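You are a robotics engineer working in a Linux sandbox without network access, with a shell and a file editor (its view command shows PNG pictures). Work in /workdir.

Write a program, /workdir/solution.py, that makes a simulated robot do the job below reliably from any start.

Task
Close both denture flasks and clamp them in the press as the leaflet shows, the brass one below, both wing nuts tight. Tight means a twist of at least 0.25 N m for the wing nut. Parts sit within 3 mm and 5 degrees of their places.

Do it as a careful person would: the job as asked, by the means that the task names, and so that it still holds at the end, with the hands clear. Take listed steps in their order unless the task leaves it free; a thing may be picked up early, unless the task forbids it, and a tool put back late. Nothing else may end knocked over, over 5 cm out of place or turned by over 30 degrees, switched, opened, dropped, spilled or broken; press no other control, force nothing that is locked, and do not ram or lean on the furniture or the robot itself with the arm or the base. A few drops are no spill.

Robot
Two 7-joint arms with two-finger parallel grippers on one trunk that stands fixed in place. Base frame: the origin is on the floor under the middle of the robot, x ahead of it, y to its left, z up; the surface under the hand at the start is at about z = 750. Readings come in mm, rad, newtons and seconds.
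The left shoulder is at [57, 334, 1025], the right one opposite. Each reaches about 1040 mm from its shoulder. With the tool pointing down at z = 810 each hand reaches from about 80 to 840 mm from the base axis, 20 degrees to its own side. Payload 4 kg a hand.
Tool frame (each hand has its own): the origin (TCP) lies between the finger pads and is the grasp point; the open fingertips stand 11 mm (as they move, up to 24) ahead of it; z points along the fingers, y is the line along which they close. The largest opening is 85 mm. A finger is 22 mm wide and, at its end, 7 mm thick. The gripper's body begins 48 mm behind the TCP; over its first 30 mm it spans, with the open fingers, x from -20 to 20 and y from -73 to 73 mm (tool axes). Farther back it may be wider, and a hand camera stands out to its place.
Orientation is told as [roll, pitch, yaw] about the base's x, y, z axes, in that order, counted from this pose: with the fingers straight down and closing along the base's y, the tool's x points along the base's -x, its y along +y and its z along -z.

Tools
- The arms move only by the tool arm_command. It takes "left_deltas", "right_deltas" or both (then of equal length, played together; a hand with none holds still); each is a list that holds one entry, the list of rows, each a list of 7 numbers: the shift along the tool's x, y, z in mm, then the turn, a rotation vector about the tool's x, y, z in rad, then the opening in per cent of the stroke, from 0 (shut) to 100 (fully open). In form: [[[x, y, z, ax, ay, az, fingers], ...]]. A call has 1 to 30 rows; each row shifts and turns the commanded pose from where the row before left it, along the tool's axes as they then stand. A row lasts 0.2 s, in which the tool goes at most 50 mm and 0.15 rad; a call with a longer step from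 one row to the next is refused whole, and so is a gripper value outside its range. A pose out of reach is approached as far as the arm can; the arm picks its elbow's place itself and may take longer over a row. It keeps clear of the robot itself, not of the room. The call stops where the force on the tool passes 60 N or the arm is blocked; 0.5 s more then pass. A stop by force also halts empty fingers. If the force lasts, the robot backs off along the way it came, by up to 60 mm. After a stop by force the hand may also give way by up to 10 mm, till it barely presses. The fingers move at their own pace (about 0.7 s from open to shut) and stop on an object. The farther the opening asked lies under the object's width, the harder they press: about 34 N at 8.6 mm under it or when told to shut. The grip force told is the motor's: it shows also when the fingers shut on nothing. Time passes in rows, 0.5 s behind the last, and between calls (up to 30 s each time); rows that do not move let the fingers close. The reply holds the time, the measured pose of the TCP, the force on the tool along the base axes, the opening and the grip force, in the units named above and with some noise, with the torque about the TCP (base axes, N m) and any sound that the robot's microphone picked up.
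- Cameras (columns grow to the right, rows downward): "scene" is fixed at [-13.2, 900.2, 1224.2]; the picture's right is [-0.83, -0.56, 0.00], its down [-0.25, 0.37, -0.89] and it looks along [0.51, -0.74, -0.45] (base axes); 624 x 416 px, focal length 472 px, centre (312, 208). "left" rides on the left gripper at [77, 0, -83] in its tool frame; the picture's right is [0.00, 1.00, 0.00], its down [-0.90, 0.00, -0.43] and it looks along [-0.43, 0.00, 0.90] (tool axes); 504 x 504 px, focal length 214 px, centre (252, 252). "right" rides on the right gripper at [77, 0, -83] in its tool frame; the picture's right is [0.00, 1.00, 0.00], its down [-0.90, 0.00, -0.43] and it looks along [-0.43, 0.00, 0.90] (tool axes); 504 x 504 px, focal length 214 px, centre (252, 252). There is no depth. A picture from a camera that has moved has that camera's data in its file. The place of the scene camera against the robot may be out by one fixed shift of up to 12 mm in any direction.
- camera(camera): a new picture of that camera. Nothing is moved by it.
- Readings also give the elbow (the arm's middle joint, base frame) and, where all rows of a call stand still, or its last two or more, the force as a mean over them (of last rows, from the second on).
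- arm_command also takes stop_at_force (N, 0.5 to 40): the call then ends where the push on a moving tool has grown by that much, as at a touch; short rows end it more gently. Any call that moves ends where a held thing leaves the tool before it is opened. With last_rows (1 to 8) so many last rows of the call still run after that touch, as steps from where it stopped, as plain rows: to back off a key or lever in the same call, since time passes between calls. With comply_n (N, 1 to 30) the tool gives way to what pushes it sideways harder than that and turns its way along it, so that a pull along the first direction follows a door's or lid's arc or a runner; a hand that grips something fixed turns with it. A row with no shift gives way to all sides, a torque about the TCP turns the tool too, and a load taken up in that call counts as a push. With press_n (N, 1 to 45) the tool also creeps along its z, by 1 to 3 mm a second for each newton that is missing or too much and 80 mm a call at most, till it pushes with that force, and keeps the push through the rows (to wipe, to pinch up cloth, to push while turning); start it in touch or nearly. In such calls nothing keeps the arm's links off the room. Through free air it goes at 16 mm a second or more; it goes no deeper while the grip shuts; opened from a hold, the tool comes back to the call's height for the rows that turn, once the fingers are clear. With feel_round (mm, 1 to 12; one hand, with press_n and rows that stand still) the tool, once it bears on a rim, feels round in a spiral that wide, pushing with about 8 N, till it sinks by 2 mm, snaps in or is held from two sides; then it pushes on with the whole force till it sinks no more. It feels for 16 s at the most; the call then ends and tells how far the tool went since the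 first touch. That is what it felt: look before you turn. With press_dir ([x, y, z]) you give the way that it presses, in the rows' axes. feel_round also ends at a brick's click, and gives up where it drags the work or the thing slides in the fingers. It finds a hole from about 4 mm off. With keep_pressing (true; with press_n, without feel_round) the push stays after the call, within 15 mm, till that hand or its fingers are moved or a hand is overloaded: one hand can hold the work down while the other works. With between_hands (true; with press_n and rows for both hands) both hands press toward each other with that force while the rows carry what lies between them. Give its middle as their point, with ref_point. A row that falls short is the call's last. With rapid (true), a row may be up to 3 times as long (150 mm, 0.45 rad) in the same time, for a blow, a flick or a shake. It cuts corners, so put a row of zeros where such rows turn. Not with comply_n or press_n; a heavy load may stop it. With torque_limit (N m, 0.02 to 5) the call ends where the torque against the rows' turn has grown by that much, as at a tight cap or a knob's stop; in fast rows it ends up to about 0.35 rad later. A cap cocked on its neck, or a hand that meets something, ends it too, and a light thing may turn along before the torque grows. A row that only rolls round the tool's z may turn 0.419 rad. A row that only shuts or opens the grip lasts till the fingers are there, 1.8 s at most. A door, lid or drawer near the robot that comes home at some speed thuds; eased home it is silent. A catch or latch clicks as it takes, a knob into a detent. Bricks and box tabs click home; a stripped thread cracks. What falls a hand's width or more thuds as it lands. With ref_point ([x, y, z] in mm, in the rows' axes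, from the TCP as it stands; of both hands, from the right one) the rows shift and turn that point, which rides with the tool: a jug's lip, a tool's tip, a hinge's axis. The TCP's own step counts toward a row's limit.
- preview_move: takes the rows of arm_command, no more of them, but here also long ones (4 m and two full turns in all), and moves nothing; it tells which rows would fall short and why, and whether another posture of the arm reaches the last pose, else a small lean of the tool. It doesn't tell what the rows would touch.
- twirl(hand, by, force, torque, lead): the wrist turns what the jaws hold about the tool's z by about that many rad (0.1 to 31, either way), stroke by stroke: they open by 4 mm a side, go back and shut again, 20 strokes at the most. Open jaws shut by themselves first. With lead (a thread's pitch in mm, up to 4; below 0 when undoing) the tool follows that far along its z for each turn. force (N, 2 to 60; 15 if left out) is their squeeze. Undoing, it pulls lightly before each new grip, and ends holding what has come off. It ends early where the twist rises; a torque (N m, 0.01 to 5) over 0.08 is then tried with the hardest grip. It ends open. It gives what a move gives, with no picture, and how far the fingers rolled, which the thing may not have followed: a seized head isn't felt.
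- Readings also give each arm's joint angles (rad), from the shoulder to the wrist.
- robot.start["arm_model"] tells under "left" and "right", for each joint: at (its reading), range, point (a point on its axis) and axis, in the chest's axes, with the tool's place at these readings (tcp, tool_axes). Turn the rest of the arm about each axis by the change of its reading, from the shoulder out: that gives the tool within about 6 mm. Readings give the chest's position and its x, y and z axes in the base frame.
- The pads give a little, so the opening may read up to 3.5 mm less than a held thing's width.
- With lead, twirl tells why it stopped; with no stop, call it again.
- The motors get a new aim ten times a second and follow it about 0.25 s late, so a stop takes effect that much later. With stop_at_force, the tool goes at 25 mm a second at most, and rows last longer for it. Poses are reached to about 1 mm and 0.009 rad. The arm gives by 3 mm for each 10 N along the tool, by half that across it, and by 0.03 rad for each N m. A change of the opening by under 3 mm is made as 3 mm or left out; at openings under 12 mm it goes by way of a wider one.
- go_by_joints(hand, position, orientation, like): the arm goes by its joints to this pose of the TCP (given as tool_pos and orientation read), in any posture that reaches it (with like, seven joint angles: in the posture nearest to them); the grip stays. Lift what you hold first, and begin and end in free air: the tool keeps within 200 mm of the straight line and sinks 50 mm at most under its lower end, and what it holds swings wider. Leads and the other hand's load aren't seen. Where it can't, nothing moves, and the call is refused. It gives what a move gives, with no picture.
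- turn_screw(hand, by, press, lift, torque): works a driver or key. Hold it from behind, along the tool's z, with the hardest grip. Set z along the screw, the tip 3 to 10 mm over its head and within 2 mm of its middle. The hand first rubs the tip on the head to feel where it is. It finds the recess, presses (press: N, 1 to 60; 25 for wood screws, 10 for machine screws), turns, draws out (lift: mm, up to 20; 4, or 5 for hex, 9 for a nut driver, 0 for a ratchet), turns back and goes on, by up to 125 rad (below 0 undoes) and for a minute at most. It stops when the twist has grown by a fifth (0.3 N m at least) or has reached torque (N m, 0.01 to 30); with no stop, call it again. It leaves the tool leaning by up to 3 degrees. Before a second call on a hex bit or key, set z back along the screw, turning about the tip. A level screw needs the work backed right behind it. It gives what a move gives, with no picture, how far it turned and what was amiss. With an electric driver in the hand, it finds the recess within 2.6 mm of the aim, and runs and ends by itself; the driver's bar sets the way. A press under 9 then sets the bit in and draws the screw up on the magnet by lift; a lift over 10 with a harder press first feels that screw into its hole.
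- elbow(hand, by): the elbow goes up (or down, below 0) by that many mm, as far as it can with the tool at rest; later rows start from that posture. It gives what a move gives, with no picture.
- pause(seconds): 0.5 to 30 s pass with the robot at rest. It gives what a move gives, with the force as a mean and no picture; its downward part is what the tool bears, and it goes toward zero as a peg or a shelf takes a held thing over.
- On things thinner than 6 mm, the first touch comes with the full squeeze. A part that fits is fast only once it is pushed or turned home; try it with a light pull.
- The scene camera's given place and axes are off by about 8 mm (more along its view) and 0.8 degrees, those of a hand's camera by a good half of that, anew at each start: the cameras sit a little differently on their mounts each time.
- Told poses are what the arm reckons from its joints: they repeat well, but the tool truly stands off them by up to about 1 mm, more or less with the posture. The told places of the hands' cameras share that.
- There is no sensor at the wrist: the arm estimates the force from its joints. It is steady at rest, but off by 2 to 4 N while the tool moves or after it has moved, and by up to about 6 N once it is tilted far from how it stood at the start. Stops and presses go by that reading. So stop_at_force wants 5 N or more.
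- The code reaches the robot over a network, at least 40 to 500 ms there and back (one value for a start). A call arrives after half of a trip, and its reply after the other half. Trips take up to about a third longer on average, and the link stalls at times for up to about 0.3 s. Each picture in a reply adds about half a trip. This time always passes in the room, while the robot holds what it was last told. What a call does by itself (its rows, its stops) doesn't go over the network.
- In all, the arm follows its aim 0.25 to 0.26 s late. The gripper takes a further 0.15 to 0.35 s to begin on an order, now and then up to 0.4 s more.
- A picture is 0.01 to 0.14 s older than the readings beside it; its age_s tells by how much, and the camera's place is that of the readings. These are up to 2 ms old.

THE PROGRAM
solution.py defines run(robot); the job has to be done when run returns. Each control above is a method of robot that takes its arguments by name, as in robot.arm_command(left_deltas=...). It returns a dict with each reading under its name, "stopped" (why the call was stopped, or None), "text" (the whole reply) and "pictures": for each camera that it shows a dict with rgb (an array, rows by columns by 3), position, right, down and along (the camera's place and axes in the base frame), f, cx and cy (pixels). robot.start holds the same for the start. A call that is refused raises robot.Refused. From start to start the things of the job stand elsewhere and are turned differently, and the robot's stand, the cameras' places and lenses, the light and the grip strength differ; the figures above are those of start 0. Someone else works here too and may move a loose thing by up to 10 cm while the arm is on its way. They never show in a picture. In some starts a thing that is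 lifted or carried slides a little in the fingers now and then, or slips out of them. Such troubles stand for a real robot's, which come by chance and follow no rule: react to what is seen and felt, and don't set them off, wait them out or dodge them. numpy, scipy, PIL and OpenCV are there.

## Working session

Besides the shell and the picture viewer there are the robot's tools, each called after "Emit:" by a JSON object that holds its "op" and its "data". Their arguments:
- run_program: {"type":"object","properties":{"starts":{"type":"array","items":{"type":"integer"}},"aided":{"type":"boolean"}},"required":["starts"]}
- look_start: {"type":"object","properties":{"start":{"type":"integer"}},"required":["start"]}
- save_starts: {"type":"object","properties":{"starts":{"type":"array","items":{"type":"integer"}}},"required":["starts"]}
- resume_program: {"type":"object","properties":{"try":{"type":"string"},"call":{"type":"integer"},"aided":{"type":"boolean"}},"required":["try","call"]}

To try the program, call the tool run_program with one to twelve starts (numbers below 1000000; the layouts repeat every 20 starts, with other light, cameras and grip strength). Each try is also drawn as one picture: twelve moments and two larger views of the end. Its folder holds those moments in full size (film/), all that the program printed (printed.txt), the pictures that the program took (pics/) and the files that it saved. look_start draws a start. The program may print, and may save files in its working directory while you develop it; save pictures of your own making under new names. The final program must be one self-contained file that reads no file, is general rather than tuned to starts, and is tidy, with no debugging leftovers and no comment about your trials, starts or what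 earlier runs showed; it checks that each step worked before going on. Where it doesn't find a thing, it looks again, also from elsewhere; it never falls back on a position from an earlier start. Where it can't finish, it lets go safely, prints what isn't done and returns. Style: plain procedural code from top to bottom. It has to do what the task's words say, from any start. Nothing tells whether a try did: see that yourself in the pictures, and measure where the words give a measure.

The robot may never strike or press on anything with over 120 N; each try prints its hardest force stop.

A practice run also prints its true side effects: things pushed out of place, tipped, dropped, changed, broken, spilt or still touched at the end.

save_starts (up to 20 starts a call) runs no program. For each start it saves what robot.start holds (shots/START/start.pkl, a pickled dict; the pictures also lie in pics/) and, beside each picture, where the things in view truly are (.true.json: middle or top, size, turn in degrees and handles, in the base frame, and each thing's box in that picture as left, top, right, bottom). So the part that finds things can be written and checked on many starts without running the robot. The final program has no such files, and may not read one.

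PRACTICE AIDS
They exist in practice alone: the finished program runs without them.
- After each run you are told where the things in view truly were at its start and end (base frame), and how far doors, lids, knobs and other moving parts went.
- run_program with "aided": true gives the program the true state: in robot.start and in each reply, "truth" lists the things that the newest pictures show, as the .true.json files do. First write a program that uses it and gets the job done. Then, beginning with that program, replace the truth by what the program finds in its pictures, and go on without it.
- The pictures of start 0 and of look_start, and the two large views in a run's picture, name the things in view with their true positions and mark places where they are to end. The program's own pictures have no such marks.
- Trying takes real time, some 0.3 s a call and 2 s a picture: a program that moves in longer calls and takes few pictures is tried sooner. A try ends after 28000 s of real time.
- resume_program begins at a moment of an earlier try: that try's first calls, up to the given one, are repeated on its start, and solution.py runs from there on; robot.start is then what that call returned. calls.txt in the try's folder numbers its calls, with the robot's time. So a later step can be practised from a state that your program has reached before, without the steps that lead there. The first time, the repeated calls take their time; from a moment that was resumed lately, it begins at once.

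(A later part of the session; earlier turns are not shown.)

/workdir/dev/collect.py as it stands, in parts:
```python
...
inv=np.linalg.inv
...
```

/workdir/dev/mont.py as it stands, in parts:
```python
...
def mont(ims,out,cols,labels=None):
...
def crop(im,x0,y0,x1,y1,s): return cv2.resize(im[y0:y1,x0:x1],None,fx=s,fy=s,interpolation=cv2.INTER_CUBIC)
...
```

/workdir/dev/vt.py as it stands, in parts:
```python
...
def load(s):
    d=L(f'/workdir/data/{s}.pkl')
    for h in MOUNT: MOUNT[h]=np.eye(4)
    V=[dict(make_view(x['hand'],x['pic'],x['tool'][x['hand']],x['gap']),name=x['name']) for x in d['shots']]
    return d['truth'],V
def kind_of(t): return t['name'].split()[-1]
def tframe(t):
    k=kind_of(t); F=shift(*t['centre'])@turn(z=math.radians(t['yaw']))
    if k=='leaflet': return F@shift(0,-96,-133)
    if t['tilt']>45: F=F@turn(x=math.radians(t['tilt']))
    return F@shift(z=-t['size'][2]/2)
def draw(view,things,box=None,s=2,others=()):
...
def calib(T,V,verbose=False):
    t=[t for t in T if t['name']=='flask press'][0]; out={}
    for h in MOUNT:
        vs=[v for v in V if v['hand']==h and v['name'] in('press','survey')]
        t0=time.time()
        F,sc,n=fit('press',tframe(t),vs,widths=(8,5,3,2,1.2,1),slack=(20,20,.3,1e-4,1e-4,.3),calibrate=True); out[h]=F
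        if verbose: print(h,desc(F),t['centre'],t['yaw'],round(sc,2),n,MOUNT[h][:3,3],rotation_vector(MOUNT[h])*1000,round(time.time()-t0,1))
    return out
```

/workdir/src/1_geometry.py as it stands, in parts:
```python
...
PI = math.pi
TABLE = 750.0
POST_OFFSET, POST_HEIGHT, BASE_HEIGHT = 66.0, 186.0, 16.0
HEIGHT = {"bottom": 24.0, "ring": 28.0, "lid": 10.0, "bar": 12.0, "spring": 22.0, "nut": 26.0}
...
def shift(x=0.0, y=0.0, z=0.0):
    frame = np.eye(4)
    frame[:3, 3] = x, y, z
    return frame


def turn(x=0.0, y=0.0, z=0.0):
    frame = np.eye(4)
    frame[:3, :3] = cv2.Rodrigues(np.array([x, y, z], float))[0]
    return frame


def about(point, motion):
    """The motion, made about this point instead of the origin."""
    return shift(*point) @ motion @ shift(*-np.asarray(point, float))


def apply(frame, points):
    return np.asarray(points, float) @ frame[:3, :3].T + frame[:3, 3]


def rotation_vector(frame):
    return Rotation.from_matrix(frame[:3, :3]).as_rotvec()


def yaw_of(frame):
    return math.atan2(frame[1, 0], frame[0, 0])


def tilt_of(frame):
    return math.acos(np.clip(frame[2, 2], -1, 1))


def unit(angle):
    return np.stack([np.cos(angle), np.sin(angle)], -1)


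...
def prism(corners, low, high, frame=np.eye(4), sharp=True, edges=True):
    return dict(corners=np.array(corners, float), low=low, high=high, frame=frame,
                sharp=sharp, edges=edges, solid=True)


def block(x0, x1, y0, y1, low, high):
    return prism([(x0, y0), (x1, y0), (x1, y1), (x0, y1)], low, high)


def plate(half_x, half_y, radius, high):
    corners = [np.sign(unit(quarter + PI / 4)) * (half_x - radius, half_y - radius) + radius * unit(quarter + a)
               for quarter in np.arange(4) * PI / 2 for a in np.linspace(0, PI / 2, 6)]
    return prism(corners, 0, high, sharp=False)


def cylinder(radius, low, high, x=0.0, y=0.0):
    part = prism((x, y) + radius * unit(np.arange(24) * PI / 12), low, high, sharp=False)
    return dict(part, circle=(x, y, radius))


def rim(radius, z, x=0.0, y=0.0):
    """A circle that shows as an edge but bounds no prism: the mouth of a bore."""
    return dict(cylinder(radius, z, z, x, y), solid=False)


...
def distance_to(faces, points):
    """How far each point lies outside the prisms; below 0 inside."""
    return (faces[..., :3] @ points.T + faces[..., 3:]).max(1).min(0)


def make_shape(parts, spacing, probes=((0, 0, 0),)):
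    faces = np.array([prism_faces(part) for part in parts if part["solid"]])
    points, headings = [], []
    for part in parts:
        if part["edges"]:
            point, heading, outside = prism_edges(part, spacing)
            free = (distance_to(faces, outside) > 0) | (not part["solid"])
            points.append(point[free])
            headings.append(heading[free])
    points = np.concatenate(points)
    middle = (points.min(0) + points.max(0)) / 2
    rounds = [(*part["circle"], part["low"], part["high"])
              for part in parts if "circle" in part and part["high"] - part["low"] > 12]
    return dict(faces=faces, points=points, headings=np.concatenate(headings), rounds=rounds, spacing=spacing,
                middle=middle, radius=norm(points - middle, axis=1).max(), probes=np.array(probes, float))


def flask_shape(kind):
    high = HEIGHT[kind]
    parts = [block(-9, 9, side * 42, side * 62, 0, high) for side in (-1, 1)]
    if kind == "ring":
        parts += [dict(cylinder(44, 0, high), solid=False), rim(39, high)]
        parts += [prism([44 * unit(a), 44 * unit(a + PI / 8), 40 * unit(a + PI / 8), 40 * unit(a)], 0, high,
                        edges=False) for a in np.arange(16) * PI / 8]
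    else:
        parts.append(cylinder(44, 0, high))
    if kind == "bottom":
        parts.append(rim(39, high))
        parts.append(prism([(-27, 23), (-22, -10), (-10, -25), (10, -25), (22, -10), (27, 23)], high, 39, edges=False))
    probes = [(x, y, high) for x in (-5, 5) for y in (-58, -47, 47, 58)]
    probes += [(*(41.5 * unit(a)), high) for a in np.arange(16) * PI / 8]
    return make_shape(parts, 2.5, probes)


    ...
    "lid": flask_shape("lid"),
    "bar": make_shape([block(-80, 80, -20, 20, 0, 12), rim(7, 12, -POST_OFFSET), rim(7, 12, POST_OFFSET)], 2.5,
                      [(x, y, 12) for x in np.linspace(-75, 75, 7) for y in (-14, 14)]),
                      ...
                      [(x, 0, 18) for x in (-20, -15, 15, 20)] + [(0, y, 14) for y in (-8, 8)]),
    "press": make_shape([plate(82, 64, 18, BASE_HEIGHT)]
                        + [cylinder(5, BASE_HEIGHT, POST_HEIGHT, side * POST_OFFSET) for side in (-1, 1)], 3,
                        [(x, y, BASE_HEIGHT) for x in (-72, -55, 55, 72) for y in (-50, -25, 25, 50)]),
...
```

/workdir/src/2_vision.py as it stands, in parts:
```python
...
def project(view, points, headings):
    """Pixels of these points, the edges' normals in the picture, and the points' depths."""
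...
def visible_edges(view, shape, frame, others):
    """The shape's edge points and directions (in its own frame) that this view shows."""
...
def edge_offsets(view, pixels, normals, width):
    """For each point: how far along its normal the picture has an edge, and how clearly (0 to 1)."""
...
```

View /workdir/view/a.png

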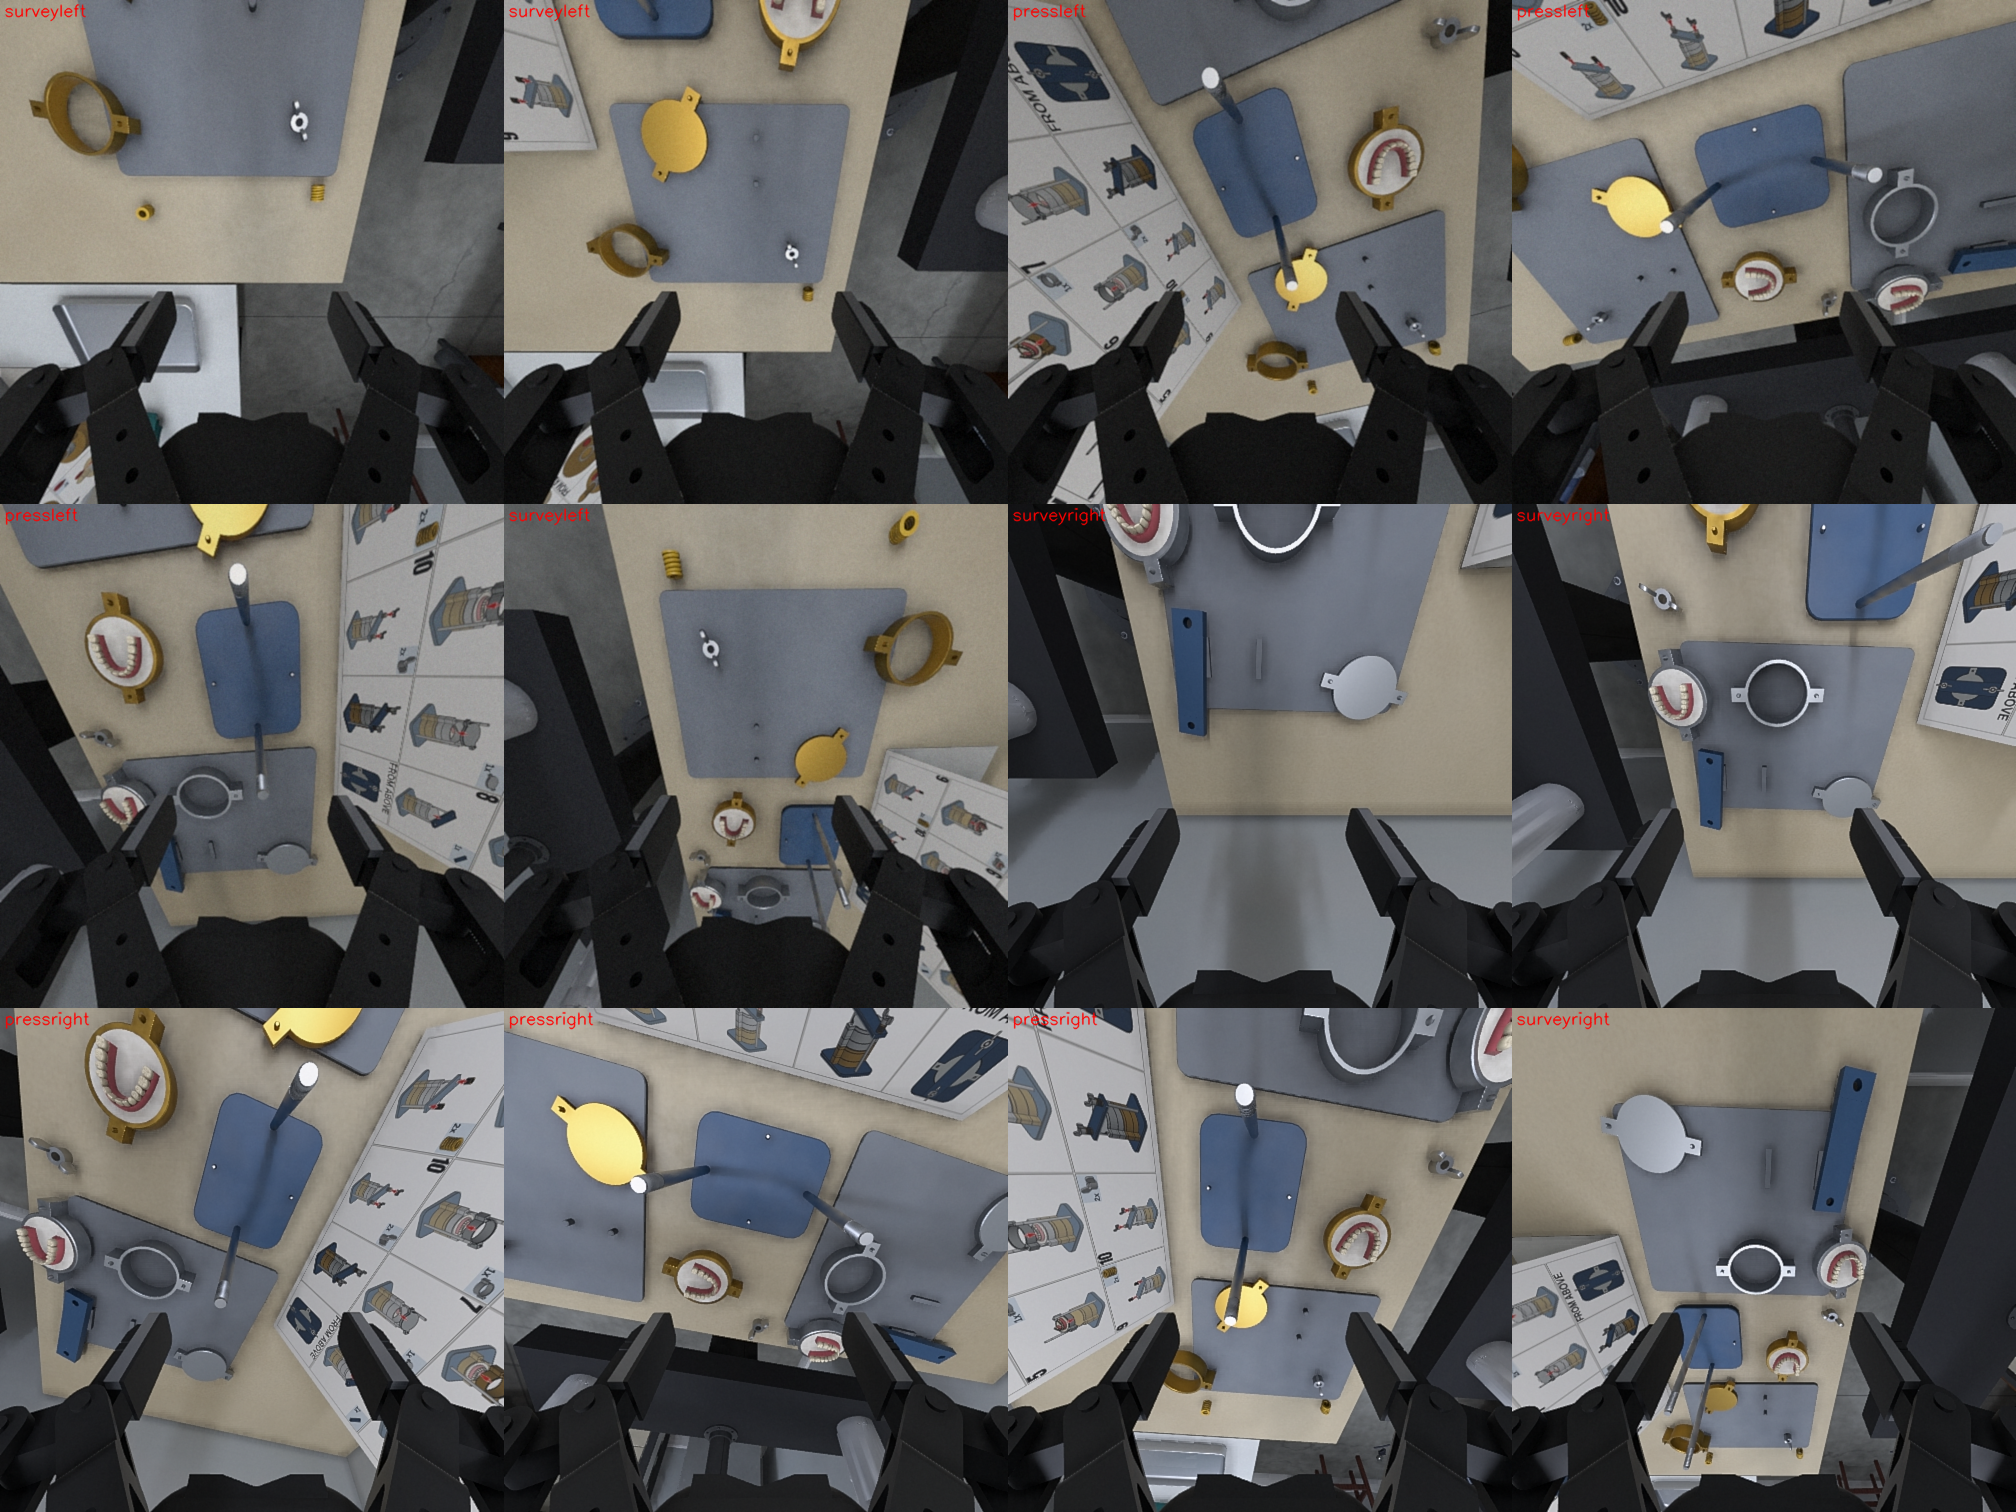

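```bash
cd /workdir; cat > dev/t2.py <<'E'
exec(open('/workdir/dev/vt.py').read())
from mont import crop
T,V=load(14)
v=[v for v in V if v['name']=='press' and v['hand']=='right']
print(v[0]['f'],[x['f'] for x in V if x['hand']=='left'][0], inv(v[0]['tool'])@v[0]['given'])
a=v[0]['rgb'].astype(np.uint8); b=v[1]['rgb'].astype(np.uint8)
mont([crop(a,170,40,350,260,4),crop(b,170,80,390,260,4)],'view/a.png',2)
for s in (0,1,14,18):
    T,V=load(s)
    for h in MOUNT:
        M=np.array([inv(v['tool'])@v['given'] for v in V if v['hand']==h])
        print(s,h,M[:,:3,3].mean(0),M[:,:3,3].std(0),np.array([rotation_vector(inv(M[0])@m) for m in M]).std(0)*1000,[v['f'] for v in V if v['hand']==h][0])
E
python3 dev/t2.py
```

```text
213.8 213.8 [[  0.    -0.9   -0.43  76.53]
 [  1.    -0.     0.     0.24]
 [ -0.    -0.43   0.9  -83.85]
 [  0.     0.     0.     1.  ]]
0 left [ 76.61   0.02 -84.13] [0.36 0.54 0.19] [0.71 0.53 0.93] 213.8
0 right [ 76.62  -0.1  -83.99] [0.38 0.45 0.15] [1.05 1.11 0.95] 213.8
1 left [ 76.64   0.14 -84.14] [0.4  0.62 0.24] [1.24 1.12 0.81] 213.8
1 right [ 76.69   0.13 -83.89] [0.41 0.47 0.19] [1.02 1.1  0.95] 213.8
14 left [ 76.93   0.26 -84.25] [0.61 0.43 0.19] [0.81 0.89 0.78] 213.8
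14 right [ 77.1    0.11 -83.94] [0.51 0.47 0.3 ] [1.06 1.2  0.95] 213.8
18 left [ 76.72   0.14 -83.88] [0.31 0.46 0.32] [0.96 0.9  0.87] 213.8
18 right [ 76.86   0.09 -83.64] [0.44 0.43 0.22] [0.81 1.14 0.59] 213.8
```

View /workdir/view/a.png

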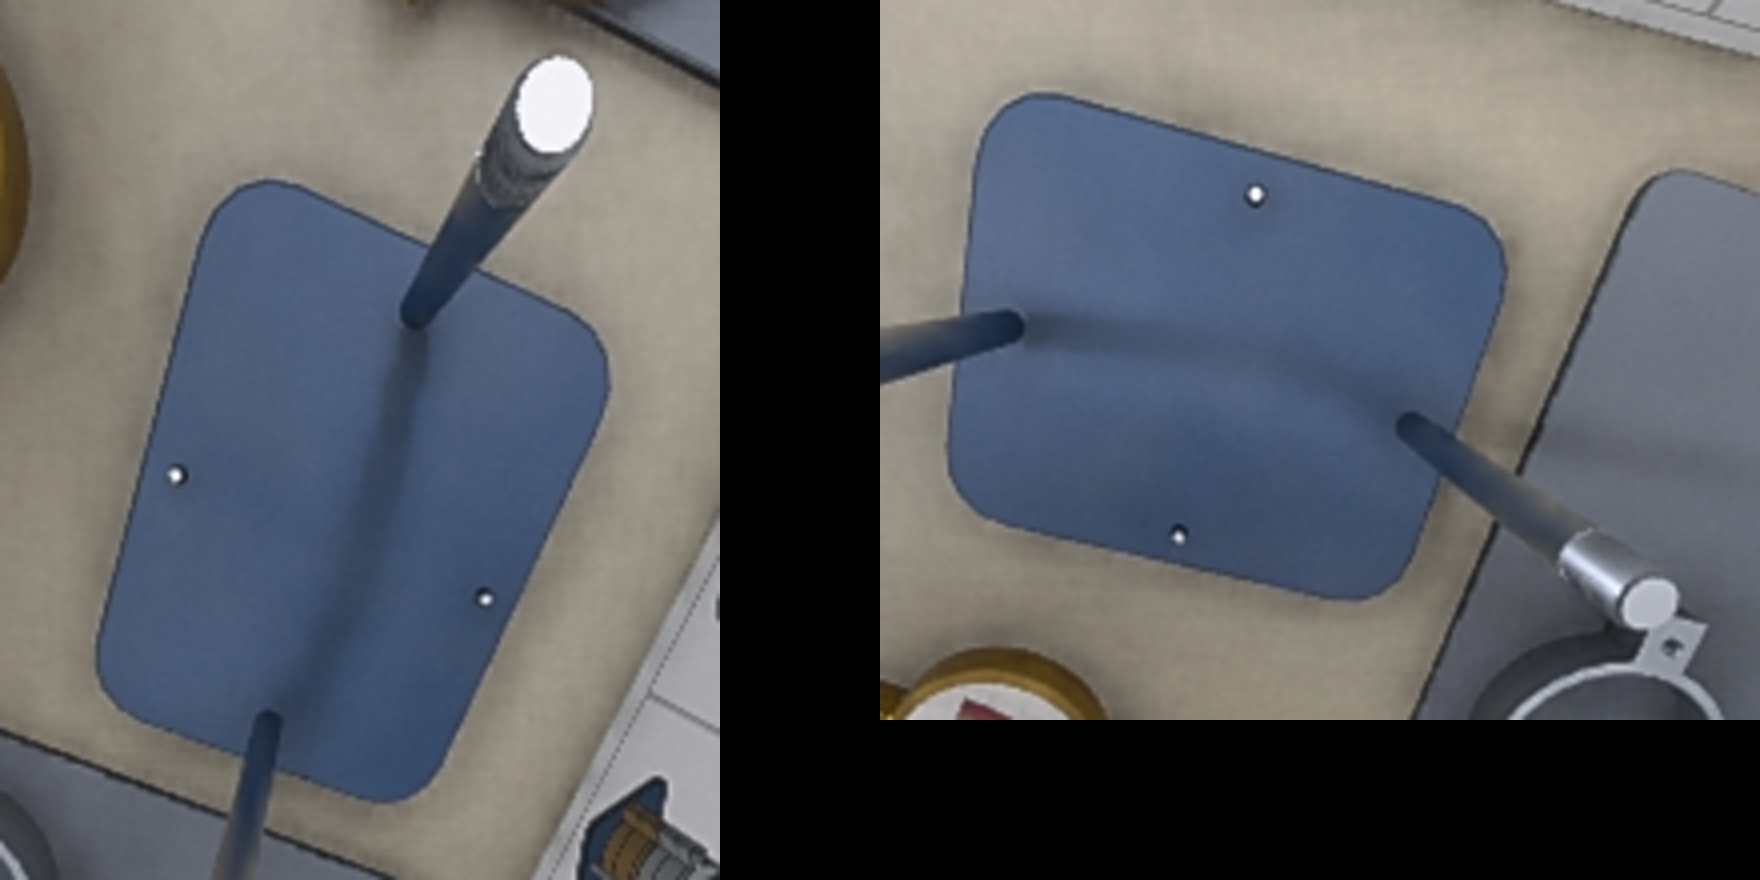

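```bash
cd /workdir; cat > dev/t3.py <<'E'
exec(open('/workdir/dev/vt.py').read())
from scipy.optimize import least_squares
def classes(p):
    post=np.abs(np.abs(p[:,0])-66)<5.5; post&=np.abs(p[:,1])<5.5
    c=np.where(post,np.where(p[:,2]>185.5,2,np.where(p[:,2]>150,3,4)),np.where(p[:,2]>8,0,1))
    corner=(~post)&(np.abs(p[:,0])>64)&(np.abs(p[:,1])>46)
    out=np.zeros_like(p); 
    out[post,0]=p[post,0]-66*np.sign(p[post,0]); out[post,1]=p[post,1]
    q=np.abs(p[:,:2])-(64,46); q=np.clip(q,0,None)*np.sign(p[:,:2]); out[~post,:2]=q[~post]
    out/=norm(out,axis=1)[:,None]+1e-9
    return c,out,np.abs(out[:,0]*out[:,1])*2*(~post)
for s in (0,1,14,18):
  T,V=load(s); P=calib(T,V)
  for h in MOUNT:
    vs=[v for v in V if v['hand']==h and v['name']!='start']
    for usef in (0,1):
      x=np.zeros(17); M0=MOUNT[h].copy(); F0=P[h]
      def setp(x):
        MOUNT[h]=M0@shift(*x[3:6])@turn(*x[6:9]/100)
        for v in vs: v['f']=213.8+x[15]*usef
        return shift(*x[:2])@F0@turn(z=x[2]/100)
      def pts(p,x):
        c,out,co=classes(p); return p+out*(x[9:14][c]+co*x[14])[:,None]
      for it in range(5):
        F=setp(x); obs=[]
        for v in vs:
            p,hd=visible_edges(v,SHAPES['press'],F,())
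            if len(p)<40: continue
            px,n,_=project(v,apply(F,pts(p,x)),hd@F[:3,:3].T); o,c=edge_offsets(v,px,n,1.5 if it<2 else 1)
            obs.append((v,p,hd,px+o[:,None]*n,n,np.sqrt(c)))
        def res(x):
            F=setp(x)
            return np.concatenate([((project(v,apply(F,pts(p,x)),hd)[0]-t)*n).sum(1)*w for v,p,hd,t,n,w in obs]+[x*0.02])
        r=least_squares(res,x,loss='soft_l1',f_scale=.4); x=r.x
      F=setp(x)
      print(s,h,len(obs),'mount',MOUNT[h][:3,3],(rotation_vector(MOUNT[h])*1000).round(0),'dims',x[9:15],'f',x[15].round(1),'rms',np.sqrt((r.fun**2).mean()).round(2),F[:2,3]-[t for t in T if t['name']=='flask press'][0]['centre'][:2])
      MOUNT[h]=M0
      for v in vs: v['f']=213.8
E
python3 dev/t3.py
```

```text
0 left 7 mount [ 0.7  -1.53 -5.46] [-1.  0.  9.] dims [ 0.11 -1.11 -0.61 -0.1  -0.44 -1.98] f 0.0 rms 0.32 [-0.79  0.31]
0 left 7 mount [ 0.66 -2.19 -3.32] [-2.  0.  9.] dims [ 0.05 -1.16 -0.84 -0.11 -0.44 -1.96] f -1.8 rms 0.32 [-0.77  0.31]
0 right 6 mount [ 2.02 -2.02 -3.8 ] [-1. -4. -2.] dims [-0.09 -1.51 -1.04 -0.1  -0.22 -1.96] f 0.0 rms 0.3 [-0.05  0.42]
0 right 6 mount [ 2.01 -1.91 -4.11] [-0. -4. -3.] dims [-0.08 -1.49 -1.   -0.09 -0.22 -1.95] f 0.2 rms 0.29 [-0.05  0.43]
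1 left 10 mount [-0.15 -1.18  0.36] [-5. -1. -2.] dims [ 0.15 -0.75 -0.69 -0.15 -0.28 -1.94] f 0.0 rms 0.33 [-0.87 -0.73]
1 left 10 mount [-0.15 -1.18  0.35] [-5. -1. -2.] dims [ 0.15 -0.75 -0.7  -0.15 -0.28 -1.94] f 0.0 rms 0.33 [-0.87 -0.73]
1 right 7 mount [ 1.91  0.2  -6.13] [-2. -5. -4.] dims [ 0.12 -0.19 -0.76 -0.15 -0.32 -2.25] f 0.0 rms 0.33 [-0.59 -0.91]
1 right 7 mount [ 2.02  0.18 -7.32] [-2. -5. -4.] dims [-0.01 -0.14 -0.43 -0.18 -0.33 -2.25] f 1.3 rms 0.33 [-0.6  -0.89]
14 left 5 mount [-0.42 -1.23  0.4 ] [-7.  1. -1.] dims [-0.13 -1.66 -0.85 -0.16 -0.4  -2.23] f 0.0 rms 0.29 [ 0.36 -1.36]
14 left 5 mount [-0.4  -1.29  0.84] [-7.  1. -1.] dims [-0.11 -1.71 -0.88 -0.16 -0.4  -2.24] f -0.5 rms 0.29 [ 0.37 -1.37]
14 right 7 mount [-0.34 -4.72 11.27] [-3. -7.  4.] dims [-0.03 -0.91 -0.73 -0.13 -0.29 -2.12] f 0.0 rms 0.3 [ 0.72 -0.36]
14 right 7 mount [-0.49 -5.06 12.7 ] [-3. -6.  4.] dims [-0.04 -0.97 -0.95 -0.14 -0.28 -2.13] f -1.2 rms 0.29 [ 0.74 -0.39]
18 left 7 mount [ 2.26 -1.7  -2.54] [ 0. -3.  6.] dims [ 0.09 -1.61 -0.91 -0.17 -0.33 -1.93] f 0.0 rms 0.31 [-0.11  0.77]
18 left 7 mount [ 2.28 -1.74 -2.02] [-0. -3.  6.] dims [ 0.16 -1.55 -0.94 -0.17 -0.33 -1.93] f -0.6 rms 0.31 [-0.14  0.72]
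18 right 5 mount [ 3.39 -1.86 -3.74] [-1. -0.  0.] dims [-0.13 -1.8  -0.95 -0.11 -0.32 -2.06] f 0.0 rms 0.27 [0.13 0.22]
18 right 5 mount [ 3.28 -2.01 -2.83] [-2. -0.  0.] dims [-0.08 -1.91 -1.01 -0.1  -0.32 -2.04] f -0.9 rms 0.26 [0.12 0.19]
```

```bash
cd /workdir; python3 - <<'E'
import re
s=open('src/1_geometry.py').read()
s=s.replace('''    "press": make_shape([plate(82, 64, 18, BASE_HEIGHT)]
                        + [cylinder(5, BASE_HEIGHT, POST_HEIGHT, side * POST_OFFSET) for side in (-1, 1)], 3,''','''    "press": make_shape([dict(plate(82, 64, 23, BASE_HEIGHT), low=2)]
                        + [dict(cylinder(4.75, BASE_HEIGHT, POST_HEIGHT - 0.7, x), edges=False) for x in POSTS]
                        + [rim(4.15, POST_HEIGHT, x) for x in POSTS], 3,''')
s=s.replace('''POST_OFFSET, POST_HEIGHT, BASE_HEIGHT = 66.0, 186.0, 16.0''','''POSTS, POST_HEIGHT, BASE_HEIGHT = (-66.0, 66.0), 186.0, 16.0''')
s=s.replace('''[block(-80, 80, -20, 20, 0, 12), rim(7, 12, -POST_OFFSET), rim(7, 12, POST_OFFSET)]''','''[block(-80, 80, -20, 20, 0, 12)] + [rim(7, 12, x) for x in POSTS]''')
open('src/1_geometry.py','w').write(s)
E
cat > dev/t2.py <<'E'
exec(open('/workdir/dev/vt.py').read())
from mont import crop
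ims=[]
for s in (0,1,14,18):
    T,V=load(s); P=calib(T,V,True)
    for h in MOUNT:
        v=[v for v in V if v['hand']==h and v['name']=='survey'][1]
        M=np.array([inv(v['tool'])@v['given'] for v in V if v['hand']==h]); G=M[0].copy(); G[:3,3]=M[:,:3,3].mean(0); G=G@turn(*np.mean([rotation_vector(inv(M[0])@m) for m in M],0))
        v=dict(v,given=G)
        for sd in (-1,1):
            p=np.array([[11,sd*42.5,11.],[-11,sd*42.5,11],[11,sd*49.5,11]]); px=project(v,p,p)[0]
            c=px[0]
            im=cv2.warpAffine((v['rgb']/255)**.5*255,np.array([[6,0,120-6*c[0]],[0,6,100-6*c[1]]]),(240,300),flags=cv2.INTER_CUBIC).clip(0,255).astype(np.uint8)
            for q in px: cv2.circle(im,tuple(int(a) for a in (q-c)*6+(120,100)),2,(255,0,0),-1)
            ims.append(im)
mont(ims,'view/a.png',8)
E
python3 dev/t2.py
```

```text
left [454.3 115.3 750. ] yaw -90.1 tilt 0.0 [455.0, 115.0, 843.0] -90.0 0.72 5583 [ 0.69 -2.52 -4.27] [-2.36  0.17  9.16] 0.2
right [454.9 115.5 750. ] yaw -89.9 tilt 0.0 [455.0, 115.0, 843.0] -90.0 0.82 5085 [ 1.99 -2.41 -3.44] [-1.58 -3.34 -2.66] 0.2
left [515.1  95.3 750. ] yaw -84.5 tilt 0.0 [516.0, 96.0, 843.0] -85.0 0.79 5406 [-0.25 -2.09  1.55] [-6.67 -0.93 -2.2 ] 0.2
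right [515.4  95.1 750. ] yaw -84.6 tilt 0.0 [516.0, 96.0, 843.0] -85.0 0.82 5412 [ 1.86 -0.47 -5.03] [-2.84 -4.38 -3.38] 0.2
left [583.4  53.5 750. ] yaw -89.9 tilt 0.0 [583.0, 55.0, 843.0] -90.0 0.76 5040 [-0.42 -1.41  0.53] [-7.74  0.97 -0.89] 0.2
right [583.7  54.6 750. ] yaw -89.9 tilt 0.0 [583.0, 55.0, 843.0] -90.0 0.81 5823 [-0.46 -4.92 11.96] [-2.34 -6.71  4.46] 0.2
left [476.9  52.7 750. ] yaw -114.4 tilt 0.0 [477.0, 52.0, 843.0] -114.0 0.79 5199 [ 2.35 -2.64 -1.54] [-1.7  -3.75  6.35] 0.2
right [477.2  52.3 750. ] yaw -114.4 tilt 0.0 [477.0, 52.0, 843.0] -114.0 0.79 5721 [ 3.45 -1.78 -3.79] [-0.94 -0.92  0.72] 0.2
```

View /workdir/view/a.png

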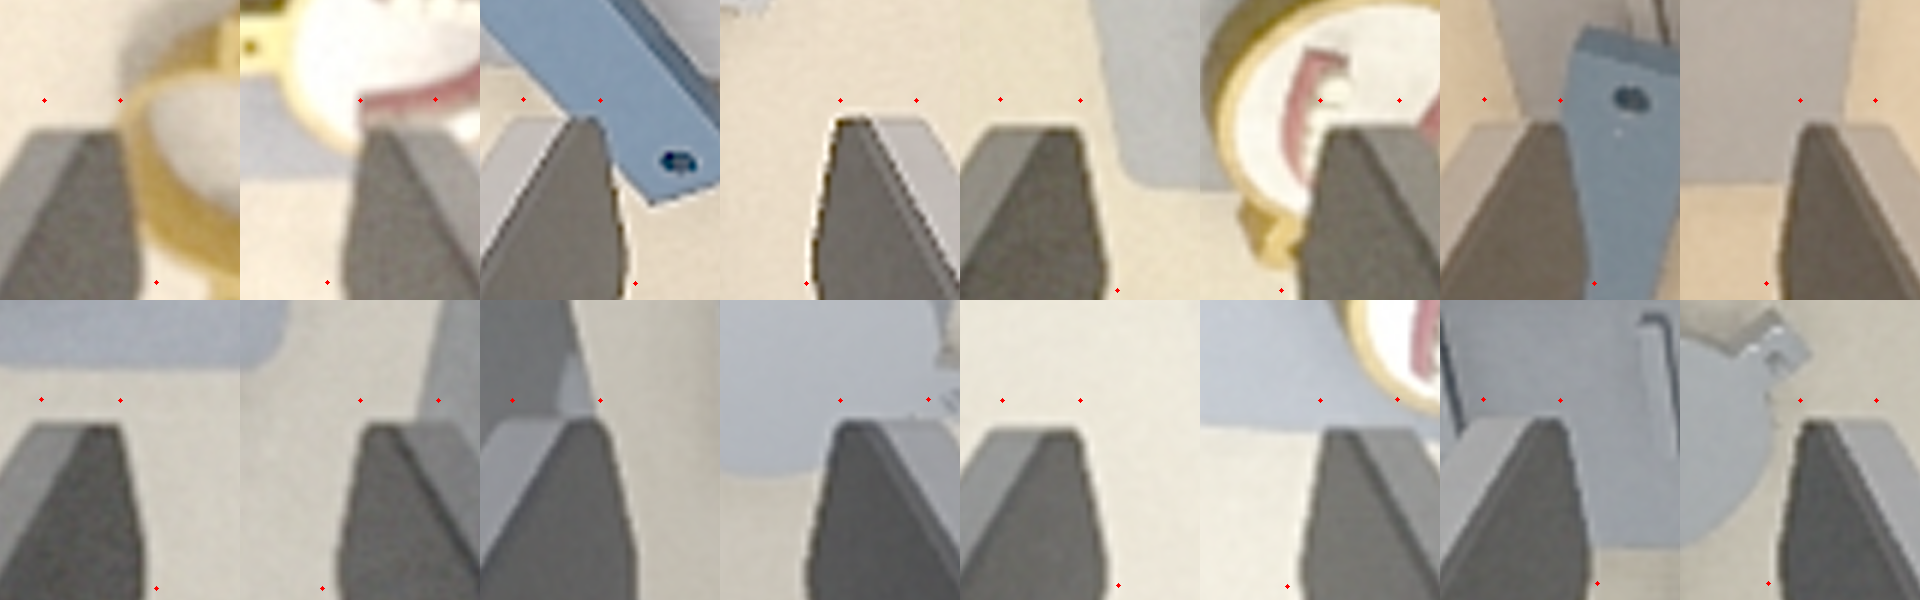

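```bash
cd /workdir; cat > dev/t2.py <<'E'
exec(open('/workdir/dev/vt.py').read())
ims=[];lab=[]
for s in (0,1,14,18):
    T,V=load(s); P=calib(T,V)
    for t in T:
        k=kind_of(t)
        if k not in sys.argv[1:]: continue
        F0=tframe(t); c=np.array(t['centre'])
        vs=[v for v in V if v['name']==t['name'] and norm(v['given'][:2,3]-c[:2])<130 and norm(v['tool'][:2,3]-c[:2])<80]
        if not vs: continue
        best=None
        for a in ([0] if t['tilt']==0 else np.arange(6)*PI/3):
          for flip in ([0,1] if t['tilt']>45 else [0]):
            F=about(c,turn(*(unit(a)*math.radians(t['tilt'])*(t['tilt']<45)),0))@about(c,turn(z=flip*PI))@F0
            r=fit(k,F,vs,widths=(6,4,2,1.2))
            if best is None or r[1]>best[1]: best=r
        F,sc,n=best
        print(s,t['name'],(apply(F,[0,0,t['size'][2]/2])-c).round(1),round(math.degrees(yaw_of(F))-t['yaw'],1),round(math.degrees(tilt_of(F)),1),t['tilt'],round(sc,2),n)
        for v in vs[:2]: ims.append(draw(v,[(k,F)],400,3 if k not in('spring','nut') else 6)); lab.append(f"{s} {t['name']}")
mont(ims[:20],'view/a.png',5,lab)
E
python3 dev/t2.py bottom ring lid bar
```

```text
0 brass flask ring [-0.3  0.5  0.9] 0.2 8.3 7 0.67 1545.0
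0 alloy flask ring [-0.4  0.4 -0.9] 0.9 2.2 0 0.66 1577.5
0 pressure bar [ 0.7 -0.1 -0.8] -0.3 9.6 10 0.82 1355.0
1 brass flask ring [-0.2 -0.5  0.3] -0.4 2.1 0 0.65 1577.5
1 alloy flask ring [-0.3 -0.4  0.2] -0.5 2.2 0 0.74 1592.5
1 alloy flask lid [-1.  -0.7 -1.5] -0.3 8.7 10 0.78 1025.0
1 pressure bar [-1.  -0.8 -0.3] -0.3 7.1 7 0.76 1370.0
14 brass flask ring [ 0.  -0.6  0. ] 0.1 5.8 6 0.68 1562.5
14 alloy flask bottom [ 0.4 -0.  -2.3] 0.4 10.9 11 0.74 1582.5
14 alloy flask lid [ 0.4 -0.7 -1.3] 0.2 0.6 0 0.75 997.5
14 pressure bar [ 1.2 -0.   0.1] 0.4 10.9 11 0.78 1360.0
18 brass flask bottom [-0.8  0.2 -0.9] -0.2 0.1 0 0.82 1617.5
18 brass flask ring [-0.2 -0.   0.7] -0.2 1.4 0 0.7 1555.0
18 alloy flask lid [-0.5 -0.4 -1.7] 0.4 5.9 7 0.81 995.0
18 pressure bar [-0.3 -0.1  0.7] 0.1 7.2 6 0.75 1365.0
```

View /workdir/view/a.png

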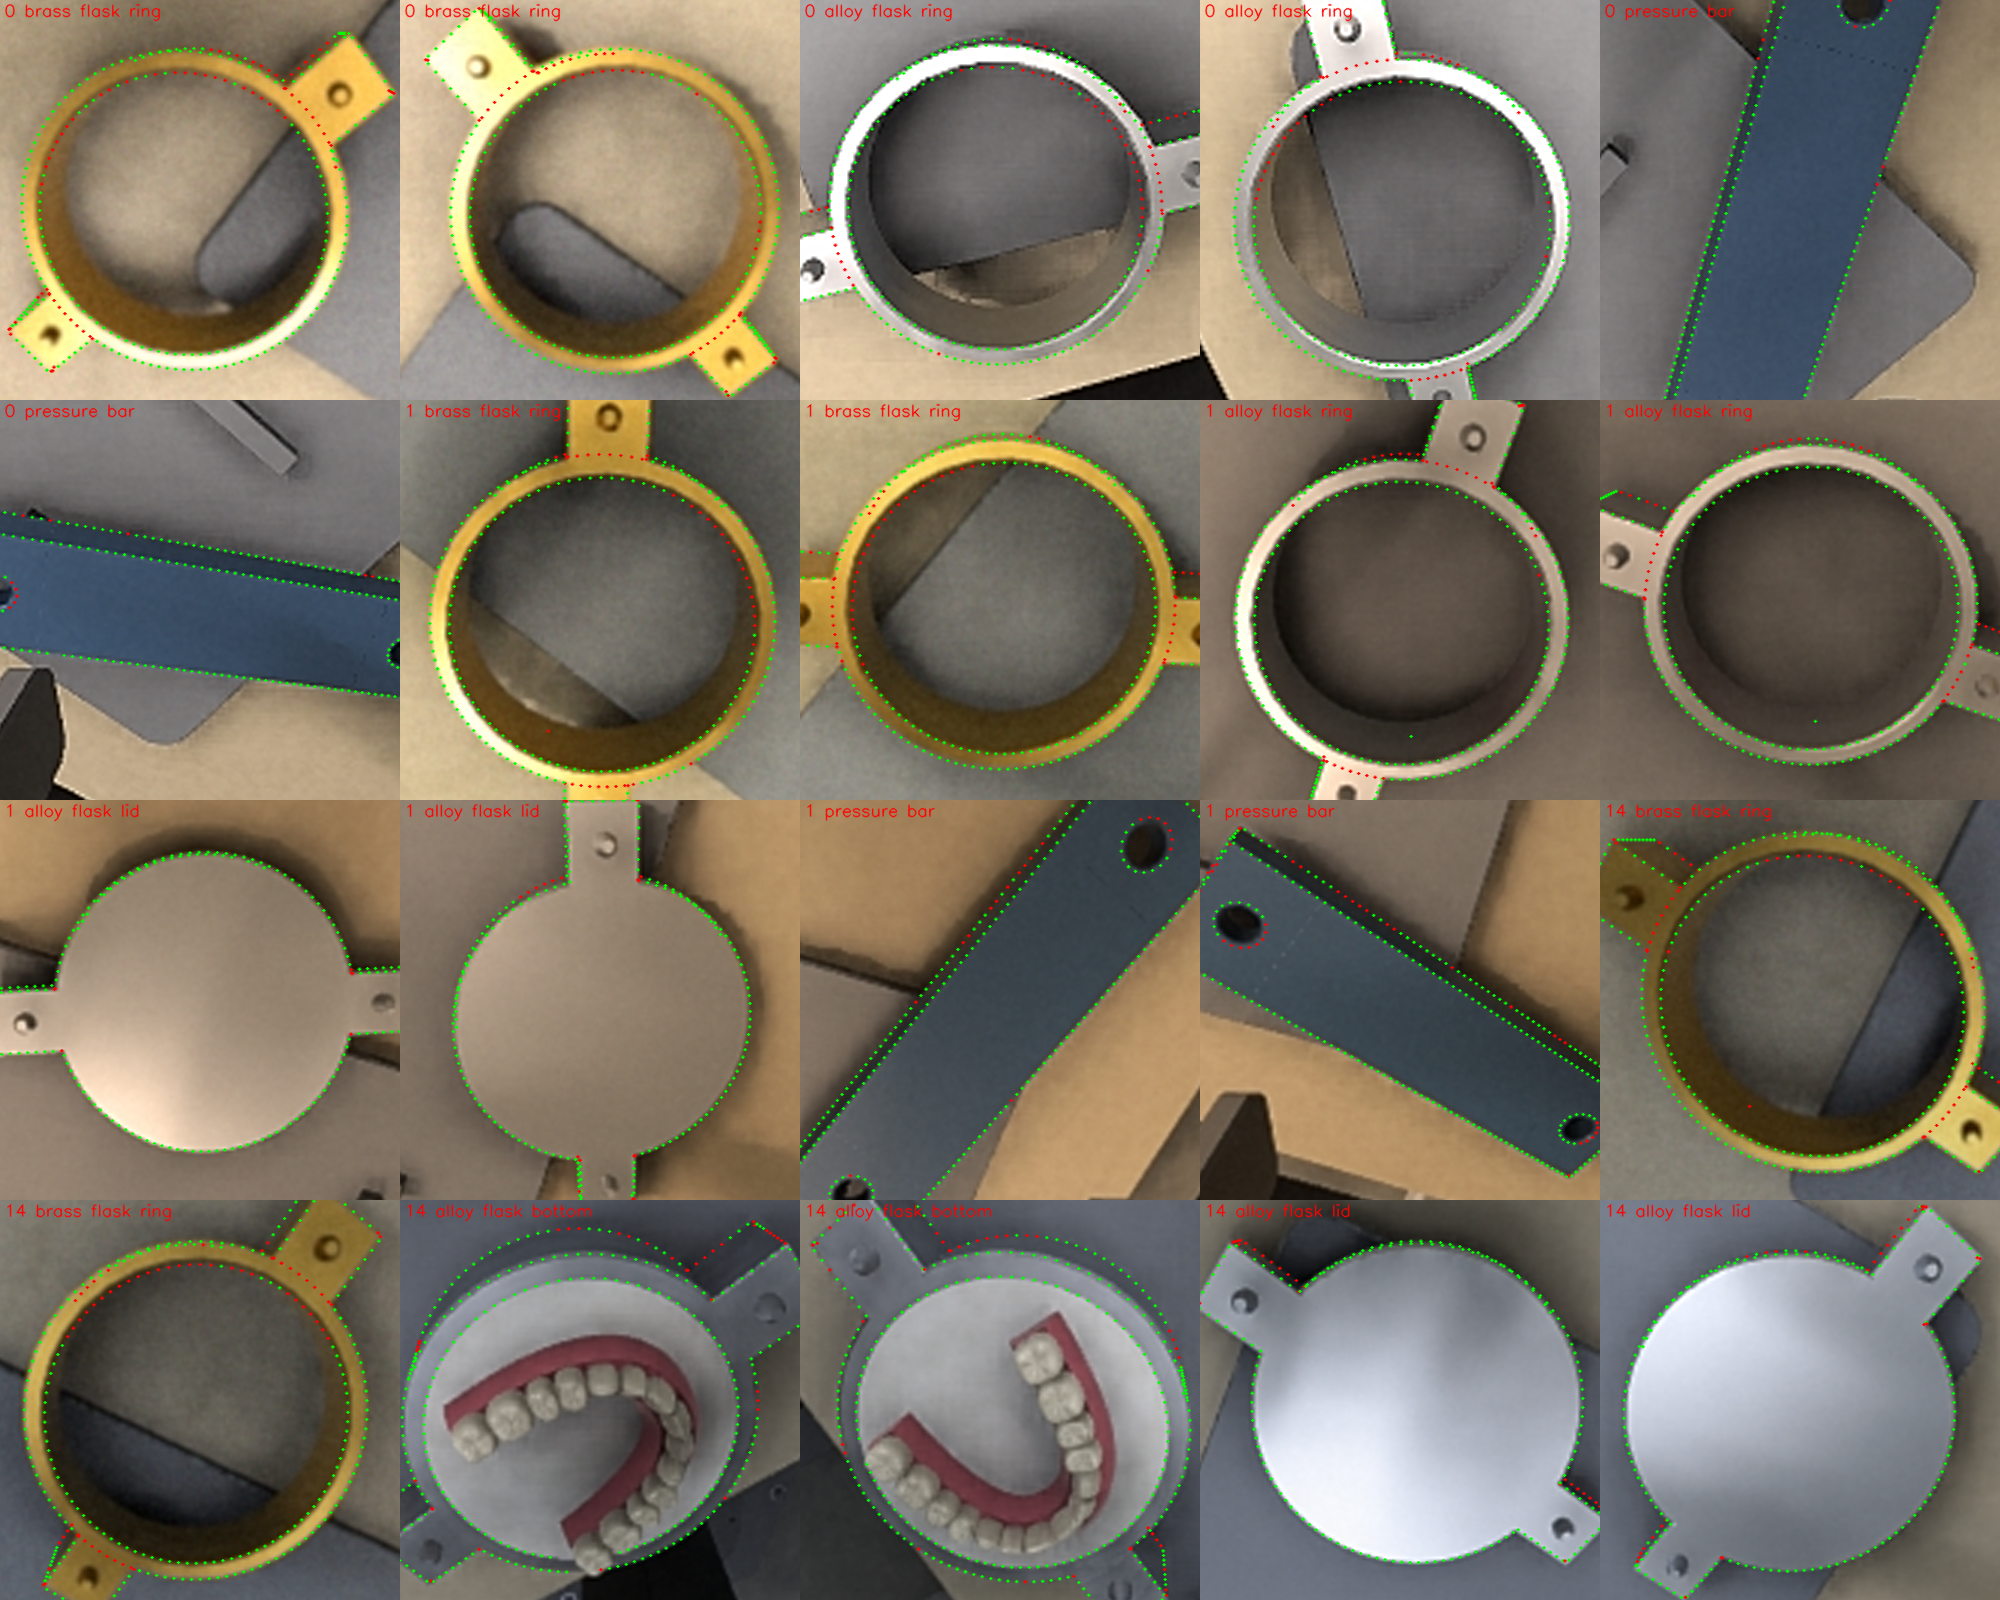

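```bash
cd /workdir; python3 - <<'E'
s=open('src/1_geometry.py').read()
s=s.replace('''free = (distance_to(faces, outside) > 0) | (not part["solid"])''','''free = (distance_to(faces, outside) > 0) | (part["low"] == part["high"])''')
s=s.replace('''rim(39, high)]
        parts += [prism([44 * unit(a), 44 * unit(a + PI / 8), 40 * unit(a + PI / 8), 40 * unit(a)], 0, high,''','''rim(40, high), rim(40, 0)]
        parts += [prism([44 * unit(a), 44 * unit(a + PI / 8), 40.5 * unit(a + PI / 8), 40.5 * unit(a)], 0, high,''')
s=s.replace("rim(7, 12, x)","rim(6.2, 12, x)")
open('src/1_geometry.py','w').write(s)
E
python3 dev/t2.py ring bar;  python3 dev/t2.py spring nut
```

```text
0 brass flask ring [-0.1  0.5  0.2] 0.2 6.5 7 0.72 1957.5
0 alloy flask ring [-0.4  0.2 -1.6] 0.8 1.0 0 0.73 1950.0
0 pressure bar [ 0.6  0.  -0.8] -0.3 9.4 10 0.86 1332.5
1 brass flask ring [-0.3 -0.4 -0.3] -0.1 0.4 0 0.78 1897.5
1 alloy flask ring [-0.4 -0.5 -0.3] -0.3 0.6 0 0.76 1987.5
1 pressure bar [-1.  -0.7 -0.4] -0.2 7.0 7 0.8 1350.0
14 brass flask ring [ 0.1 -0.6 -0.8] 0.2 5.8 6 0.77 1965.0
14 pressure bar [ 1.2 -0.   0.1] 0.4 10.9 11 0.83 1340.0
18 brass flask ring [-0.4 -0.1 -0.1] -0.2 0.5 0 0.8 1915.0
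18 pressure bar [-0.2  0.   0.7] 0.1 7.0 6 0.8 1345.0
0 press spring [-0.5 -0.  -0.7] -10.0 1.8 0 0.68 366.0
0 wing nut [0.4 1.6 1.8] -178.9 120.9 124 0.42 595.5
0 wing nut [-1.   0.2  1. ] -1.5 8.5 0 0.44 606.0
1 press spring [ -1.3   7.5 -13.2] -6.4 76.2 90 0.44 375.0
1 wing nut [-0.7 -0.2 -0.5] 0.5 0.5 0 0.52 633.0
1 wing nut [-0.6  0.3 -0.1] -0.3 4.1 0 0.47 616.5
14 press spring [-0.3 -0.7 -2.7] 180.1 90.6 90 0.52 372.0
18 wing nut [-0.5  0.4  0.5] -1.4 91.9 90 0.47 585.0
```

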